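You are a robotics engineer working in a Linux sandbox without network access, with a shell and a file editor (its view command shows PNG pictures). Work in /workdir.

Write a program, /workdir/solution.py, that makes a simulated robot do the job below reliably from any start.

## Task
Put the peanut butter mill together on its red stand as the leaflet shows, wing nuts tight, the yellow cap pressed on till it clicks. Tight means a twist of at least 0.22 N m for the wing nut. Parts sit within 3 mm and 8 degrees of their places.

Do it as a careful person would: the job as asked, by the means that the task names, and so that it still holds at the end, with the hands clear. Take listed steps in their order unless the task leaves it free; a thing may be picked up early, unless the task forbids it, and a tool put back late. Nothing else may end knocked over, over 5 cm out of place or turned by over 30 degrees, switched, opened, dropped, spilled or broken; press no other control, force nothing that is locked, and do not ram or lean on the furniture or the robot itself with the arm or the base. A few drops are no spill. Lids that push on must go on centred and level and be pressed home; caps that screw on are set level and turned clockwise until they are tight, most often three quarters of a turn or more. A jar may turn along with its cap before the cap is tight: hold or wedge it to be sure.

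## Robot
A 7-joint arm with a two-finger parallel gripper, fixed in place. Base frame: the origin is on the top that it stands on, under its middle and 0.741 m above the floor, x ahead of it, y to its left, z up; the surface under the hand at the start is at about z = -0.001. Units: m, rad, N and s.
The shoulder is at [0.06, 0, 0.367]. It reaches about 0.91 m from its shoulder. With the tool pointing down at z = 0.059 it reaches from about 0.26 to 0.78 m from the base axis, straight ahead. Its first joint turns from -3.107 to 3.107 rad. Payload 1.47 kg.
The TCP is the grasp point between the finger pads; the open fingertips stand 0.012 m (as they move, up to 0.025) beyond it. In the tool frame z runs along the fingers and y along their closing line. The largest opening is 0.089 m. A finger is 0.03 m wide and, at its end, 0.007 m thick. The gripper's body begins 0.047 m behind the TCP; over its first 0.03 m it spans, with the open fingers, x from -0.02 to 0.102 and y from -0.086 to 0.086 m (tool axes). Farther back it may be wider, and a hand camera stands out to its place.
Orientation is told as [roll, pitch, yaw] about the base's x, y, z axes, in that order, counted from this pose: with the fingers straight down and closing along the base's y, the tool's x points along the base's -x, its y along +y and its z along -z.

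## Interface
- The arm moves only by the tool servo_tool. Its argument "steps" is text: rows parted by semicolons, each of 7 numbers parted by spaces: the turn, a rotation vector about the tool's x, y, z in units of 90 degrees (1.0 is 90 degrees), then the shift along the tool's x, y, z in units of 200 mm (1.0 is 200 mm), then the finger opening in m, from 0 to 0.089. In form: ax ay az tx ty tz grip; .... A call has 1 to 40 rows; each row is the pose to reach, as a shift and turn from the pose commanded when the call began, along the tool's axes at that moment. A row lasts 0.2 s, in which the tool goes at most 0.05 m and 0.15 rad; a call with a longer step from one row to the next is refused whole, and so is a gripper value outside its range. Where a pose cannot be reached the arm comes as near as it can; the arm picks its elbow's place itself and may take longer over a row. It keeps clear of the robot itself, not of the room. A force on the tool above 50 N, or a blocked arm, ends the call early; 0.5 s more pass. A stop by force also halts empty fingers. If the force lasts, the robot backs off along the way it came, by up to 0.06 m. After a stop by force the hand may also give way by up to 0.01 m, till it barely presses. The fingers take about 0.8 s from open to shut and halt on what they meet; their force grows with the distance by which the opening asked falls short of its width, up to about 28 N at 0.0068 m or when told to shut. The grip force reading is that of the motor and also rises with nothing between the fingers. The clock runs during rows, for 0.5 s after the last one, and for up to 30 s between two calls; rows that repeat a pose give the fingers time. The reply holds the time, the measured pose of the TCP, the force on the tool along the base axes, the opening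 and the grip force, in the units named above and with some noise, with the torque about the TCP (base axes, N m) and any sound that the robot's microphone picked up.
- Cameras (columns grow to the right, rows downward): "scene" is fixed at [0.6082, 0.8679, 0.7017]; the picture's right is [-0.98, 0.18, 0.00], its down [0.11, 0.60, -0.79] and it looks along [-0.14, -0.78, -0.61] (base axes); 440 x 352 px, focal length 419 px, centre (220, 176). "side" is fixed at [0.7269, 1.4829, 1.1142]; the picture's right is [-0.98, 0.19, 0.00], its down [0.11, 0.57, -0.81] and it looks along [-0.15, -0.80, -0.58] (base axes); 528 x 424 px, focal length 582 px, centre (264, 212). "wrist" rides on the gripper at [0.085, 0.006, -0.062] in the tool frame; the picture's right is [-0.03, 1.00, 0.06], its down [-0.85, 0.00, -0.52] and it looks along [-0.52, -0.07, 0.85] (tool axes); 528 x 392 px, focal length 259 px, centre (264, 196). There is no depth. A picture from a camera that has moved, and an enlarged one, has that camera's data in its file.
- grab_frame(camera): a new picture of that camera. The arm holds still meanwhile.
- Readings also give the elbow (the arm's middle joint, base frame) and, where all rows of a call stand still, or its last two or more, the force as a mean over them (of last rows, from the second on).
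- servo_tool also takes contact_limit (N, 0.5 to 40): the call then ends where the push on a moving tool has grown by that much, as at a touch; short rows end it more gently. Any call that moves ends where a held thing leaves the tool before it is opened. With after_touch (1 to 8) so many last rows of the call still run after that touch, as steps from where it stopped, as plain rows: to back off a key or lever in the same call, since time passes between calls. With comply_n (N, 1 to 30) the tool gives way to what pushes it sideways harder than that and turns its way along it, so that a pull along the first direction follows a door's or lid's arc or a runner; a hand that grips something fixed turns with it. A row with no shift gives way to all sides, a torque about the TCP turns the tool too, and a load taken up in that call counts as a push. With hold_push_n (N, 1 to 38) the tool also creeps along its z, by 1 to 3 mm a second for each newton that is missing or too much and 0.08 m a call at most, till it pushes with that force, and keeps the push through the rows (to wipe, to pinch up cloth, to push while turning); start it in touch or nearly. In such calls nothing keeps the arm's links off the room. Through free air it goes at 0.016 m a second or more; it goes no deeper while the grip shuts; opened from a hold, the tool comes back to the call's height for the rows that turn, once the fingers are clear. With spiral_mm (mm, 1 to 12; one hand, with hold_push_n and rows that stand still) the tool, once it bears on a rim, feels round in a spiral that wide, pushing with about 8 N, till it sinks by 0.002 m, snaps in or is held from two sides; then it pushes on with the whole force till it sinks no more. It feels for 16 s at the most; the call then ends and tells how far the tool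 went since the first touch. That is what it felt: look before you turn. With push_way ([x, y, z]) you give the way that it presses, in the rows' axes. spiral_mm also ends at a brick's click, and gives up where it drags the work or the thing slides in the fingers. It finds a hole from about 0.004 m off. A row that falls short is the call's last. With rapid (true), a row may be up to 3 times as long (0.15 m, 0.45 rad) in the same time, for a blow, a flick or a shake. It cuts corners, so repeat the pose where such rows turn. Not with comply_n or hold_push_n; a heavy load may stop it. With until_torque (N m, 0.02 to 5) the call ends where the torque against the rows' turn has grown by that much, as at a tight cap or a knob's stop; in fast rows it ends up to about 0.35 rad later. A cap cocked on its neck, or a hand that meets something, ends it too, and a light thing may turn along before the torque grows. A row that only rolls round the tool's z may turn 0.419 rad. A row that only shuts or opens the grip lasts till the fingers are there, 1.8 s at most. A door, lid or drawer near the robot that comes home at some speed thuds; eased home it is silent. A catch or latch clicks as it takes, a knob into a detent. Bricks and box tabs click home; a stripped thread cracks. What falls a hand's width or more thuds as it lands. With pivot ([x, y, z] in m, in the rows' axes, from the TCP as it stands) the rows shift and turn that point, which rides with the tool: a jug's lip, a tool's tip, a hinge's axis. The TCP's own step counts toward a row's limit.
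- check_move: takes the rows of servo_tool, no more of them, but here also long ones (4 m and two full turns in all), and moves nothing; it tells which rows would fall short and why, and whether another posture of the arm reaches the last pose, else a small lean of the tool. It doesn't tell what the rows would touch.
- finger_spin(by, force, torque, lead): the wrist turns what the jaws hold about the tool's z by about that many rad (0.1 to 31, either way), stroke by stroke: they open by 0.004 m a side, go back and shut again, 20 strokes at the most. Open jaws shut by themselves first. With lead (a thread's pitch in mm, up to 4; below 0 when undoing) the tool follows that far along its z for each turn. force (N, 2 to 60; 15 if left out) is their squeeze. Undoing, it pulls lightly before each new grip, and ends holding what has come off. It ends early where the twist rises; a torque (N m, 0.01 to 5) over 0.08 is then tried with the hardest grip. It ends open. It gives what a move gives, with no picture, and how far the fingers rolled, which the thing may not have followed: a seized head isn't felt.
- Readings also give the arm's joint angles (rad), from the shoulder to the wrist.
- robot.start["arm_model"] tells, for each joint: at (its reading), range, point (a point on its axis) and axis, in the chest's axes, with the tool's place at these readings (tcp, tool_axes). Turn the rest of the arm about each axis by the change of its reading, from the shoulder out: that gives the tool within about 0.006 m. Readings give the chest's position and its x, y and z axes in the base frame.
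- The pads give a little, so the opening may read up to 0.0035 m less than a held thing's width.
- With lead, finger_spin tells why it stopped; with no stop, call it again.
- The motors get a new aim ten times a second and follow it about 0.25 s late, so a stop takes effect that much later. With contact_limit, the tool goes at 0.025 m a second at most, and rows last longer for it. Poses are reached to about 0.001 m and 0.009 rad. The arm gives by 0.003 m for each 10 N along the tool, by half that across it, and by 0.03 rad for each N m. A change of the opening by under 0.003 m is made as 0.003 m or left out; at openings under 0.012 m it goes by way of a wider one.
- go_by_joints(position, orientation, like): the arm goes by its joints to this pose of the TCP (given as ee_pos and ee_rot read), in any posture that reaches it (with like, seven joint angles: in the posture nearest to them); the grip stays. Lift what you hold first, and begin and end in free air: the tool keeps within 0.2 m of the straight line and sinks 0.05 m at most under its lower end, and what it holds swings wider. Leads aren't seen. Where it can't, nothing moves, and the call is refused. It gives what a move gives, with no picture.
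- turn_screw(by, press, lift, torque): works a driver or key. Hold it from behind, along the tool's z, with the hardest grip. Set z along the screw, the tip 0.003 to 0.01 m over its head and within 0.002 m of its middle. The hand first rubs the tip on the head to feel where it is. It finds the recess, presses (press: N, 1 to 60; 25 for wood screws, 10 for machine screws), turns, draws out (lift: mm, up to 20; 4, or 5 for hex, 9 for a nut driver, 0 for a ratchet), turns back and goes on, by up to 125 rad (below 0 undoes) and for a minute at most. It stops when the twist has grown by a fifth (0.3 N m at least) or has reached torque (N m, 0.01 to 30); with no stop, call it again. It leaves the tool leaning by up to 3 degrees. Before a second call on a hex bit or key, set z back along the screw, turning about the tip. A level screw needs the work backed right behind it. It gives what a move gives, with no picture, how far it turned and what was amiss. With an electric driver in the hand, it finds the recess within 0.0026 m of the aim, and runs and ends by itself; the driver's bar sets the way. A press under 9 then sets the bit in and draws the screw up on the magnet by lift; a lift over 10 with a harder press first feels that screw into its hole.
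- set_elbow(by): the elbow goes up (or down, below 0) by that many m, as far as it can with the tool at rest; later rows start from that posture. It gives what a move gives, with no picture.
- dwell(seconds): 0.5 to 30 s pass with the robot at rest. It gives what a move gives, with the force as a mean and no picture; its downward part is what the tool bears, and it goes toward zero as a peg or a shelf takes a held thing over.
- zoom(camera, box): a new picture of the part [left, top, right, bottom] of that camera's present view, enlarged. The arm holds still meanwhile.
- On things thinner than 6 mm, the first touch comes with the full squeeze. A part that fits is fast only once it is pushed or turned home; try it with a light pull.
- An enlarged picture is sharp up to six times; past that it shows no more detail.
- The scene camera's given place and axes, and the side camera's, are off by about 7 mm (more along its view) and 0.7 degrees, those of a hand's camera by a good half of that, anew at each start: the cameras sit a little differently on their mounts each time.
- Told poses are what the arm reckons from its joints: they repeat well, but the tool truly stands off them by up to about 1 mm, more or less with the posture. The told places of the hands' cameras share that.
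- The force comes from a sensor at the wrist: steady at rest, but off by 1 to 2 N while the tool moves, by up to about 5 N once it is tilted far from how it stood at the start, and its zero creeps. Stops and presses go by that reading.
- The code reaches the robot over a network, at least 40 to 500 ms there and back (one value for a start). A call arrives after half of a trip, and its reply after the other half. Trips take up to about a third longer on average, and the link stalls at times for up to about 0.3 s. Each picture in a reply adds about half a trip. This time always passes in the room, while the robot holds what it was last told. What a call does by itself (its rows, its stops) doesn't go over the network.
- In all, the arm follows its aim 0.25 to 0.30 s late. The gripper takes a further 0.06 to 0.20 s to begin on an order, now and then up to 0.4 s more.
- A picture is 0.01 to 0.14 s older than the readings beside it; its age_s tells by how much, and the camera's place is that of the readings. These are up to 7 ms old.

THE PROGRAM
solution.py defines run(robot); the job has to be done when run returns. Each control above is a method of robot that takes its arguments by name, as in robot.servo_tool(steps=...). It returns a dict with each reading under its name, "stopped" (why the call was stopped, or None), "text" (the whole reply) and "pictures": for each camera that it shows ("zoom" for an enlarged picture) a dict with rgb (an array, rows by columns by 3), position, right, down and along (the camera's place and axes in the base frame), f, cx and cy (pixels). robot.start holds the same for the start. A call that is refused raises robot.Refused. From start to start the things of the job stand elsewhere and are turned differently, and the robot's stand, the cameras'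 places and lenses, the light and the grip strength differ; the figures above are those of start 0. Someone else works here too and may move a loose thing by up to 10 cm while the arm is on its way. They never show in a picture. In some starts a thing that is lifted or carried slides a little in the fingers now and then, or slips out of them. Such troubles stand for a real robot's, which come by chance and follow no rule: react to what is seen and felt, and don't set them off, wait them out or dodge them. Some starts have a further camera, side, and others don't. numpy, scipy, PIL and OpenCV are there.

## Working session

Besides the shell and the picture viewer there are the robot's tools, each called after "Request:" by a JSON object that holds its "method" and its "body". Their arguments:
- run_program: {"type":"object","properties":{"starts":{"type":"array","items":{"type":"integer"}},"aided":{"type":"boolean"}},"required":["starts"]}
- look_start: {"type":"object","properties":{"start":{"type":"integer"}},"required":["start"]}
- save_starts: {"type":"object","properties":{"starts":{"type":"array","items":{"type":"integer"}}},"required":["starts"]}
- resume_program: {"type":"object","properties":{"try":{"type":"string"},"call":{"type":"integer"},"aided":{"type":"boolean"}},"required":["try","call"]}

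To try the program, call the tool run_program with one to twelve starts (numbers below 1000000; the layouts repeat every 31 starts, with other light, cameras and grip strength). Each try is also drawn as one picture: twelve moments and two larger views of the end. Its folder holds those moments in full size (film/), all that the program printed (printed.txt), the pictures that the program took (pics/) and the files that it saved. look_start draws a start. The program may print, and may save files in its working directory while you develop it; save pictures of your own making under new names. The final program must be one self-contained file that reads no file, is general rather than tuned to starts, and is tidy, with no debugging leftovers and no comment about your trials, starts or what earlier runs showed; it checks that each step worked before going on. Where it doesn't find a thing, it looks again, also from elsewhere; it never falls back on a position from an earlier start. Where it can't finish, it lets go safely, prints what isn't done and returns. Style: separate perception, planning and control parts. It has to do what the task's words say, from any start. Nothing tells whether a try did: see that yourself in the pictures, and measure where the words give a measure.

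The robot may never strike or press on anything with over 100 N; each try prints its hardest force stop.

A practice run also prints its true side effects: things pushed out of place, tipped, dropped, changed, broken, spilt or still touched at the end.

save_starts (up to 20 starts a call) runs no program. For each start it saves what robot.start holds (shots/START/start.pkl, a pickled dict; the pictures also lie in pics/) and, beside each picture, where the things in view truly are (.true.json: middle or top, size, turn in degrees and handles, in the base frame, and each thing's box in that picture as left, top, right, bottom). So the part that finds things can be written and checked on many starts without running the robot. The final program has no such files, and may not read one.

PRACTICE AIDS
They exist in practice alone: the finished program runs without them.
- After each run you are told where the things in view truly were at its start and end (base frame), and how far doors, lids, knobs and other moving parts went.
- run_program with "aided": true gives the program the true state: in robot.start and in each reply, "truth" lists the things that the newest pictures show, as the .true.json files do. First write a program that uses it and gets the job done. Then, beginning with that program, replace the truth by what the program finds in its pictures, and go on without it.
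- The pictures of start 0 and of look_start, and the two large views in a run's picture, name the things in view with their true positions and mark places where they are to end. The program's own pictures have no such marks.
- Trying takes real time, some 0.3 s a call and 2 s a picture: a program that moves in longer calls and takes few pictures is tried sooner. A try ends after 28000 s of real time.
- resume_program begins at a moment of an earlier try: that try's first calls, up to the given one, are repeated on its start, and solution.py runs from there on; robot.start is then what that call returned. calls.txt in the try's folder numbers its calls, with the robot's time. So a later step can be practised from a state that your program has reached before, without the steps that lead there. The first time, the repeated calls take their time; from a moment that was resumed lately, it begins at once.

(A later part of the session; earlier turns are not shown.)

Request:
{"method": "run_program", "body": {"starts": [514,515,516,517]}}

```text
start 514: the program ran to its end; ended at 802 s after 892 calls; force stops 0; side effects: none; picture: runs/069_start514/film.png
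truly, at the start (base frame, m): brass bush middle [0.343, 0.341, 0.015], turned 2.0 degrees; white thrust ring middle [0.556, 0.093, 0.004], turned 143.0 degrees; mill spindle middle [0.479, 0.231, 0.083], turned -28.0 degrees; toothed grinding plate middle [0.704, 0.338, 0.01], turned 55.0 degrees; feed worm middle [0.823, 0.118, 0.032], turned -106.0 degrees; red upper plate middle [0.253, -0.08, 0.012], turned -143.0 degrees; black spacer middle [0.254, 0.175, 0.009], turned 89.0 degrees; black spacer middle [0.289, 0.129, 0.009], turned -20.0 degrees; blue spring middle [0.58, -0.032, 0.008], turned -143.0 degrees; steel hopper middle [0.636, 0.174, 0.029], turned -142.0 degrees; mill crank middle [0.458, -0.074, 0.029], turned 90.0 degrees; wing nut middle [0.38, -0.262, 0.008], turned 131.0 degrees; wing nut middle [0.382, -0.143, 0.008], turned 116.0 degrees; yellow end cap middle [0.536, 0.482, 0.008], turned 177.0 degrees; leaflet middle [0.642, -0.207, 0.133], turned -142.0 degrees
truly, at the end (base frame, m): brass bush middle [0.412, 0.07, 0.058], turned -34.0 degrees; white thrust ring middle [0.411, 0.07, 0.077], turned 169.0 degrees; mill spindle middle [0.412, 0.07, 0.124], turned -20.0 degrees; toothed grinding plate middle [0.512, 0.038, 0.016], turned 35.0 degrees; feed worm middle [0.823, 0.118, 0.032], turned -106.0 degrees; red upper plate middle [0.253, -0.08, 0.012], turned -143.0 degrees; black spacer middle [0.254, 0.175, 0.009], turned 89.0 degrees; blue spring middle [0.266, 0.027, 0.008], turned 37.0 degrees; black spacer middle [0.289, 0.129, 0.009], turned -20.0 degrees; blue spring middle [0.352, 0.368, 0.008], turned -92.0 degrees; steel hopper middle [0.636, 0.174, 0.029], turned -142.0 degrees; mill crank middle [0.324, -0.355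, 0.029], turned 127.0 degrees; wing nut middle [0.38, -0.262, 0.008], turned 131.0 degrees; wing nut middle [0.382, -0.143, 0.008], turned 116.0 degrees; yellow end cap middle [0.536, 0.482, 0.008], turned 177.0 degrees
Setback: the toothed plate slipped out of the fingers.
Setback: the crank slipped out of the fingers.
Setback: there is no way to take the toothed plate.
Setback: the toothed plate is not to be seen.
Setback: there is no way to take the toothed plate.
Setback: the toothed plate is not to be seen.
Setback: there is no way to take the toothed plate.
Setback: there is no way to take the toothed plate.
Setback: the toothed plate is not to be seen.
Setback: there is no way to take the toothed plate.
Setback: there is no way to take the toothed plate.
Setback: the toothed plate is not to be seen.
Setback: there is no way to take the toothed plate.
Setback: there is no way to take the toothed plate.
Setback: the toothed plate is not to be seen.
Not done: toothed plate, feed worm, black spacer, black spacer, upper plate, blue spring, blue spring, wing nut, wing nut, hopper, crank, yellow cap

start 515: the program ran to its end; ended at 1346 s after 600 calls; force stops 0; side effects: none; picture: runs/069_start515/film.png
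truly, at the start (base frame, m): brass bush middle [0.602, 0.037, 0.013], turned 76.0 degrees; white thrust ring middle [0.484, 0.108, 0.002], turned -115.0 degrees; mill spindle middle [0.321, -0.018, 0.079], turned -93.0 degrees; toothed grinding plate middle [0.644, -0.205, 0.008], turned -96.0 degrees; feed worm middle [0.237, -0.16, 0.029], turned -67.0 degrees; red upper plate middle [0.715, -0.052, 0.01], turned -19.0 degrees; black spacer middle [0.585, -0.23, 0.007], turned 52.0 degrees; blue spring middle [0.269, 0.135, 0.006], turned 50.0 degrees; black spacer middle [0.796, -0.144, 0.007], turned 139.0 degrees; blue spring middle [0.75, -0.162, 0.006], turned -6.0 degrees; steel hopper middle [0.471, -0.3, 0.026], turned 85.0 degrees; mill crank middle [0.767, 0.138, 0.027], turned 87.0 degrees; wing nut middle [0.593, 0.137, 0.006], turned -7.0 degrees; wing nut middle [0.293, -0.125, 0.006], turned 101.0 degrees; yellow end cap middle [0.488, -0.221, 0.006], turned 52.0 degrees; spindle block middle [0.321, -0.018, 0.018], turned -5.0 degrees
truly, at the end (base frame, m): white thrust ring middle [0.531, -0.051, 0.073], turned -144.0 degrees; mill spindle middle [0.532, -0.051, 0.118], turned -118.0 degrees; toothed grinding plate middle [0.532, -0.052, 0.091], turned -118.0 degrees; feed worm middle [0.531, -0.051, 0.132], turned -58.0 degrees; red upper plate middle [0.532, -0.052, 0.103], turned 0.0 degrees; black spacer middle [0.599, -0.051, 0.083], turned 25.0 degrees; blue spring middle [0.464, -0.052, 0.107], turned -9.0 degrees; black spacer middle [0.463, -0.052, 0.083], turned 110.0 degrees; blue spring middle [0.6, -0.051, 0.107], turned 10.0 degrees; steel hopper middle [0.531, -0.052, 0.133], turned 147.0 degrees; mill crank middle [0.582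, -0.05, 0.189], turned 2.0 degrees; wing nut middle [0.599, -0.051, 0.125], turned 100.0 degrees; wing nut middle [0.464, -0.052, 0.125], turned -175.0 degrees; yellow end cap middle [0.532, -0.051, 0.192], turned 83.0 degrees; spindle block middle [0.321, -0.018, 0.018], turned -5.0 degrees
Setback: the toothed plate slipped out of the fingers.
Setback: the black spacer is not between the fingers.
Setback: the black spacer is not where it was.
Setback: the wing nut slipped out of the fingers.
The mill is put together.

start 516: the program ran to its end; ended at 1159 s after 590 calls; force stops 0; side effects: none; picture: runs/069_start516/film.png
truly, at the start (base frame, m): brass bush middle [0.56, -0.273, 0.007], turned -79.0 degrees; white thrust ring middle [0.346, -0.091, -0.004], turned -14.0 degrees; mill spindle middle [0.664, -0.176, 0.073], turned -39.0 degrees; toothed grinding plate middle [0.833, -0.164, 0.002], turned -37.0 degrees; feed worm middle [0.621, -0.256, 0.023], turned 159.0 degrees; red upper plate middle [0.209, -0.272, 0.004], turned 168.0 degrees; black spacer middle [0.673, -0.311, 0.001], turned 13.0 degrees; black spacer middle [0.409, -0.03, 0.001], turned -85.0 degrees; steel hopper middle [0.699, -0.506, 0.02], turned 125.0 degrees; mill crank middle [0.207, -0.354, 0.02], turned -160.0 degrees; wing nut middle [0.373, -0.401, 0.0], turned -116.0 degrees; wing nut middle [0.518, -0.329, 0.0], turned -30.0 degrees; yellow end cap middle [0.403, -0.129, 0.0], turned 117.0 degrees; spindle block middle [0.664, -0.176, 0.011], turned -176.0 degrees
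truly, at the end (base frame, m): brass bush middle [0.417, -0.23, 0.049], turned -81.0 degrees; white thrust ring middle [0.417, -0.23, 0.067], turned 18.0 degrees; mill spindle middle [0.417, -0.23, 0.113], turned -59.0 degrees; toothed grinding plate middle [0.417, -0.23, 0.086], turned -59.0 degrees; feed worm middle [0.417, -0.23, 0.127], turned -179.0 degrees; red upper plate middle [0.417, -0.23, 0.098], turned 2.0 degrees; black spacer middle [0.486, -0.228, 0.077], turned 31.0 degrees; black spacer middle [0.349, -0.232, 0.077], turned 113.0 degrees; steel hopper middle [0.417, -0.23, 0.128], turned 154.0 degrees; mill crank middle [0.366, -0.231, 0.184], turned -179.0 degrees; wing nut middle [0.486, -0.228, 0.12], turned 7.0 degrees; wing nut middle [0.349, -0.232, 0.12], turned 87.0 degrees; yellow end cap middle [0.416, -0.23, 0.187], turned -15.0 degrees
Setback: the feed worm is not where it was.
Setback: the wing nut has tipped between the fingers.
Setback: the wing nut slipped out of the fingers.
The mill is put together.

start 517: the program ran to its end; ended at 1126 s after 509 calls; force stops 0; side effects: none; picture: runs/069_start517/film.png
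truly, at the start (base frame, m): brass bush middle [0.358, 0.274, 0.011], turned -124.0 degrees; white thrust ring middle [0.614, -0.071, 0.0], turned 173.0 degrees; mill spindle middle [0.519, 0.222, 0.078], turned -149.0 degrees; toothed grinding plate middle [0.381, -0.042, 0.006], turned -176.0 degrees; feed worm middle [0.662, 0.282, 0.028], turned -123.0 degrees; red upper plate middle [0.353, 0.129, 0.008], turned 126.0 degrees; black spacer middle [0.316, -0.035, 0.005], turned 18.0 degrees; blue spring middle [0.285, 0.113, 0.004], turned 90.0 degrees; black spacer middle [0.382, -0.193, 0.005], turned -27.0 degrees; blue spring middle [0.445, -0.143, 0.004], turned 26.0 degrees; steel hopper middle [0.772, 0.369, 0.024], turned -103.0 degrees; mill crank middle [0.457, -0.221, 0.025], turned 46.0 degrees; wing nut middle [0.574, 0.332, 0.004], turned 118.0 degrees; wing nut middle [0.826, 0.141, 0.004], turned 0.0 degrees; yellow end cap middle [0.258, -0.229, 0.004], turned 37.0 degrees; spindle block middle [0.519, 0.222, 0.016], turned -114.0 degrees
truly, at the end (base frame, m): brass bush middle [0.508, 0.058, 0.053], turned -148.0 degrees; white thrust ring middle [0.509, 0.058, 0.072], turned -159.0 degrees; mill spindle middle [0.508, 0.058, 0.118], turned -137.0 degrees; toothed grinding plate middle [0.508, 0.059, 0.091], turned -77.0 degrees; feed worm middle [0.508, 0.058, 0.132], turned -136.0 degrees; red upper plate middle [0.508, 0.059, 0.103], turned -137.0 degrees; black spacer middle [0.458, 0.011, 0.082], turned -90.0 degrees; black spacer middle [0.557, 0.107, 0.082], turned 33.0 degrees; blue spring middle [0.557, 0.106, 0.107], turned 36.0 degrees; steel hopper middle [0.508, 0.058, 0.133], turned -144.0 degrees; mill crank middle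 [0.47, 0.024, 0.19], turned -137.0 degrees; wing nut middle [0.558, 0.106, 0.125], turned -158.0 degrees; wing nut middle [0.458, 0.011, 0.125], turned 126.0 degrees; yellow end cap middle [0.507, 0.058, 0.193], turned 94.0 degrees; spindle block middle [0.519, 0.222, 0.016], turned -114.0 degrees
The mill is put together.
```

```bash
cd /workdir; md5sum solution.py; cat dev/studs.py; cat dev/ends.py; python3 dev/studs.py "[(506,.498,.18),(511,.418,.011),(511,.516,.108),(512,.473,.14),(516,.486,-.228),(516,.349,-.232),(517,.458,.011)]"; ls runs/069_start514/film
```

```text
de3618b3edd65ce33105965cf2cc253b  solution.py
exec(open('/workdir/dev/pv.py').read())
ims=[]
for k,*s in eval(sys.argv[1]):
    d=sorted(glob.glob(f'runs/*_start{k}'))[-1]; q=np.r_[s,.105]
    for n,f in pics(d)[::-1][12:]:
        p=json.load(open(f)); p['rgb']=np.zeros((392,528,3),np.uint8); v=View(p); u=v.project(q)
        if v.pose.local(q)[2]>.05 and v.shows(u,50) and abs(u[0]-264)<90 and v.pixel_size(q)<.22*MM: break
    im=cv2.imread(f[:-4]+'png')[:,110:420].copy(); cv2.putText(im,str(k),(40,380),0,1,(0,255,255),2); ims.append(im)
mont(ims,'/tmp/springs.png',6,260)
import sys,glob,cv2,numpy as np
run=sys.argv[1]
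tiles=[]
for d in sorted(glob.glob(f'runs/{run}_start*')):
    f=sorted(glob.glob(d+'/film/11_*'))[0]
    im=cv2.imread(f)
    im=cv2.resize(im,(660,528),interpolation=cv2.INTER_CUBIC)
    cv2.putText(im,d.split('_')[-1],(5,20),0,0.7,(0,255,255),2)
    tiles.append(im)
while len(tiles)%3: tiles.append(np.zeros_like(tiles[0]))
cv2.imwrite(f'/tmp/ends_{run}.png',np.vstack([np.hstack(tiles[i:i+3]) for i in range(0,len(tiles),3)]))
00_0s.png
01_28s.png
02_88s.png
03_108s.png
04_136s.png
05_177s.png
06_256s.png
07_352s.png
08_457s.png
09_537s.png
10_662s.png
11_802s.png
```

View runs/069_start514/film.png

```text
The path runs/069_start514/film.png is not an absolute path, it should start with `/`. Maybe you meant /runs/069_start514/film.png?
```

View /workdir/runs/069_start514/film.png

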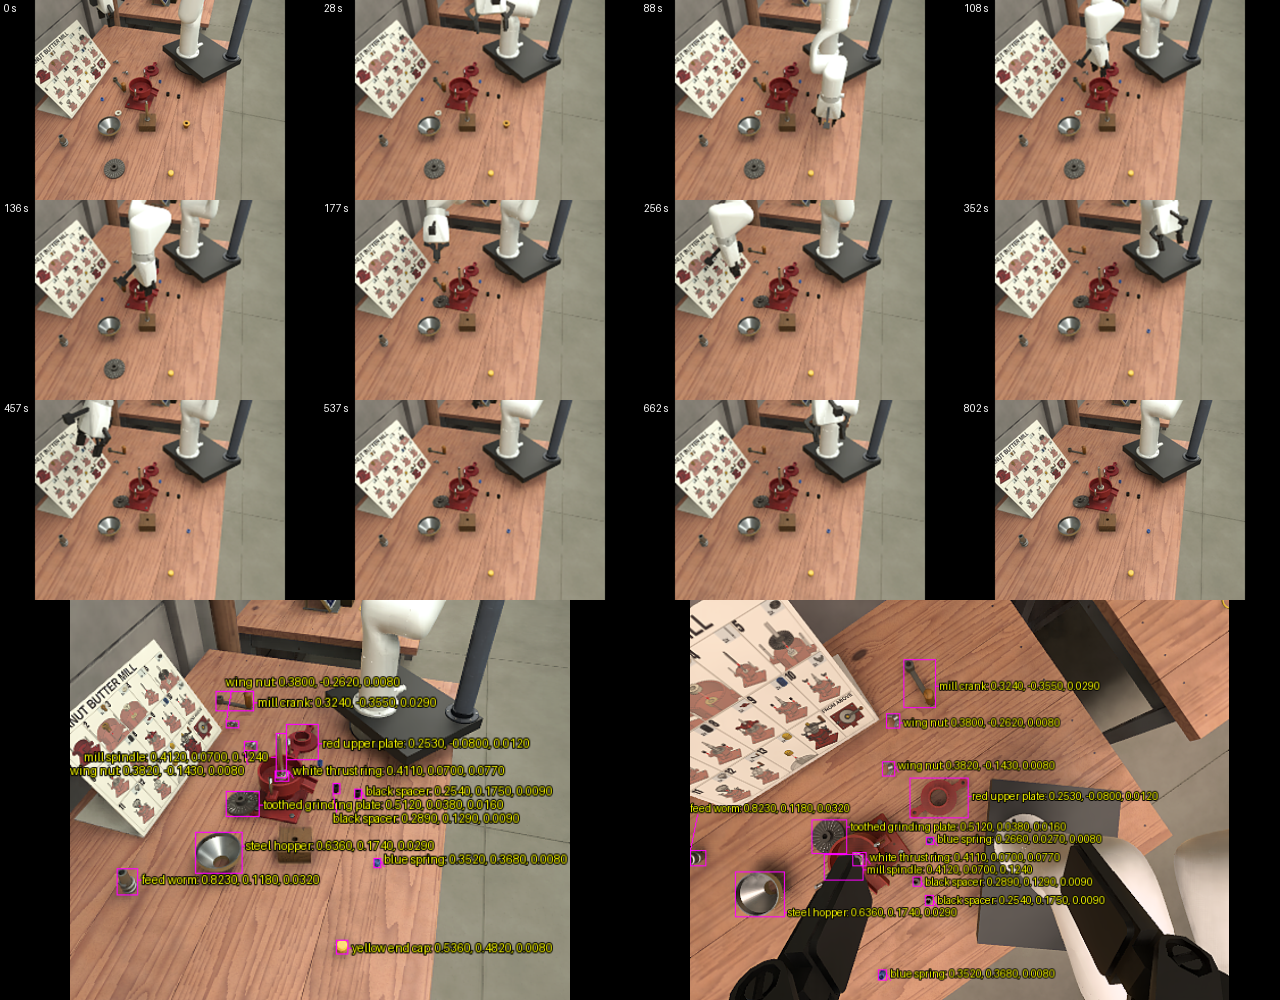

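View /tmp/springs.png

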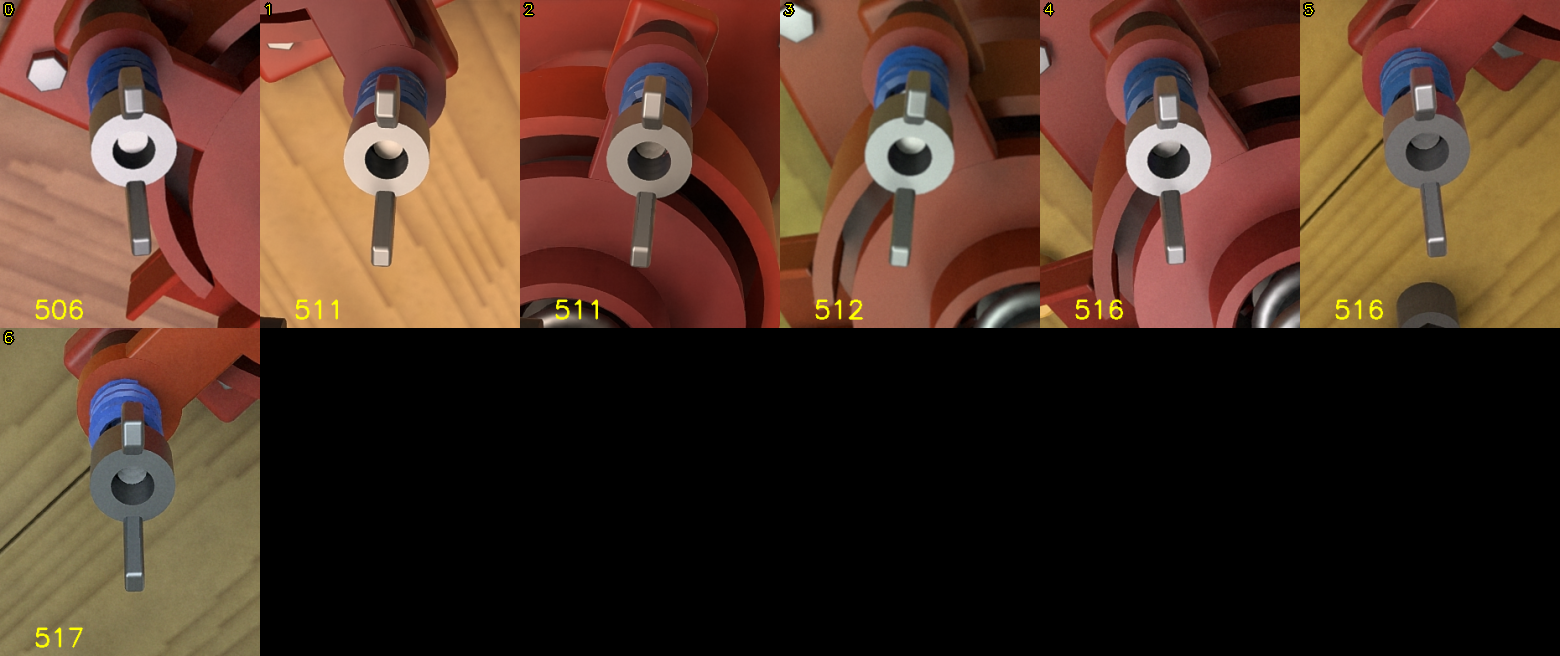

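```bash
cd /workdir; python3 - <<'EOF'
import glob,cv2,numpy as np
t=[]
for d in sorted(glob.glob('runs/06[789]_start*')):
    im=cv2.resize(cv2.imread(sorted(glob.glob(d+'/film/11_*'))[0]),(495,396),interpolation=cv2.INTER_CUBIC); cv2.putText(im,d[-3:],(5,20),0,.7,(0,255,255),2); t.append(im)
cv2.imwrite('/tmp/ends.png',np.vstack([np.hstack(t[i:i+4]) for i in range(0,12,4)]))
EOF
for d in runs/06[789]_start*; do cmp -s $d/solution.py solution.py || echo differs $d; done; grep -n "open(\|pickle\|truth\|imwrite\|print(" solution.py; grep -n "#" solution.py | grep -v "# ===="
```

```text
2362:        print("Not done: the crank does not lie along the stand.")
2561:                print(f"Setback: {setback}.")
2571:    print("Not done: " + ", ".join(step.kind.name for step in left) if left else "The mill is put together.")
25:# Geometry
349:# The shapes of the things (mm, at full size; z up from each one's foot)
473:# Perception: pictures, and fitting shapes to their edges
705:# Perception: the survey of the table
1082:# Perception: the part in the hand, and its place on the mill
1173:# Planning: the arm's reach, the hand's room, routes and grasps
1801:# Control
2470:# The job
```

View /tmp/ends.png

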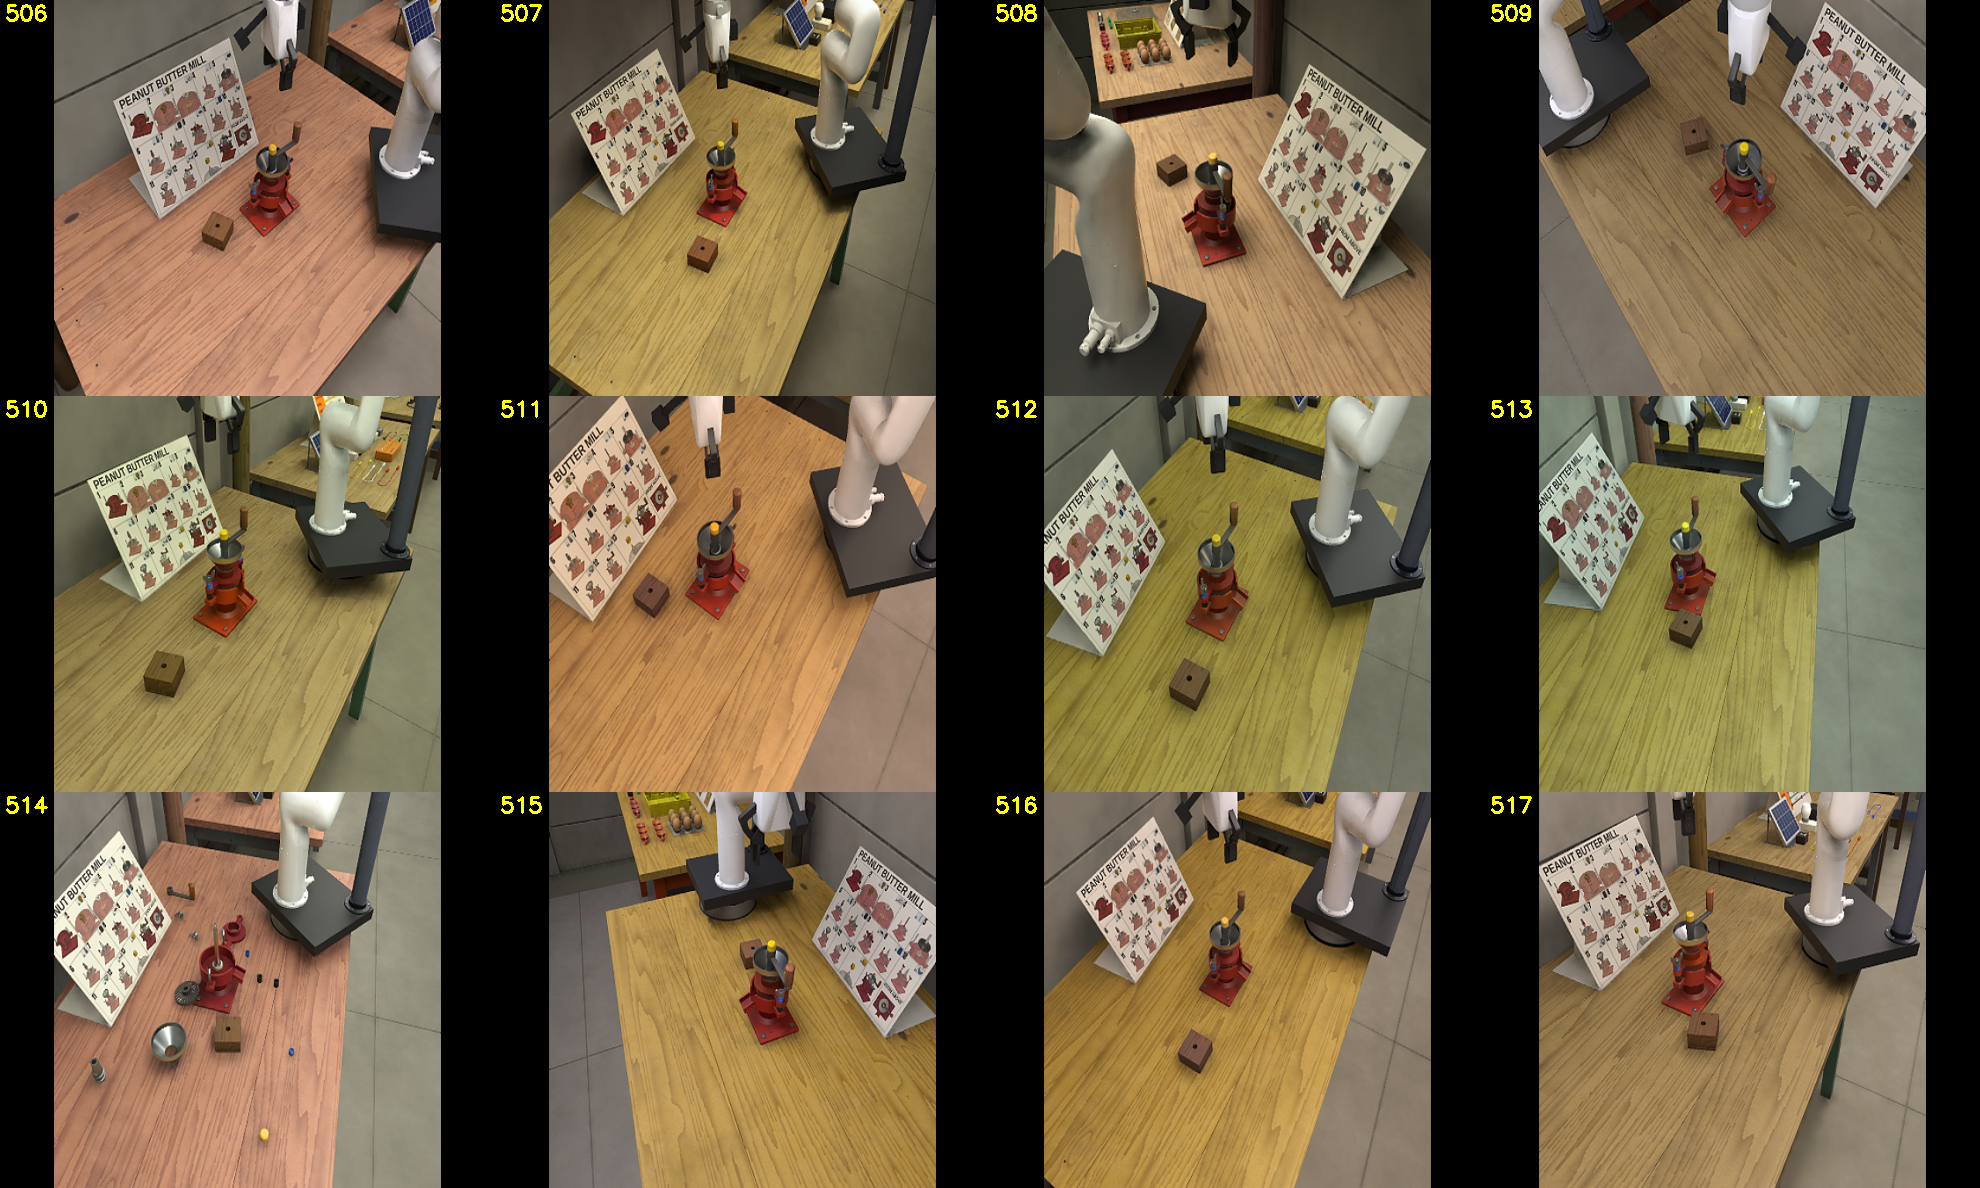

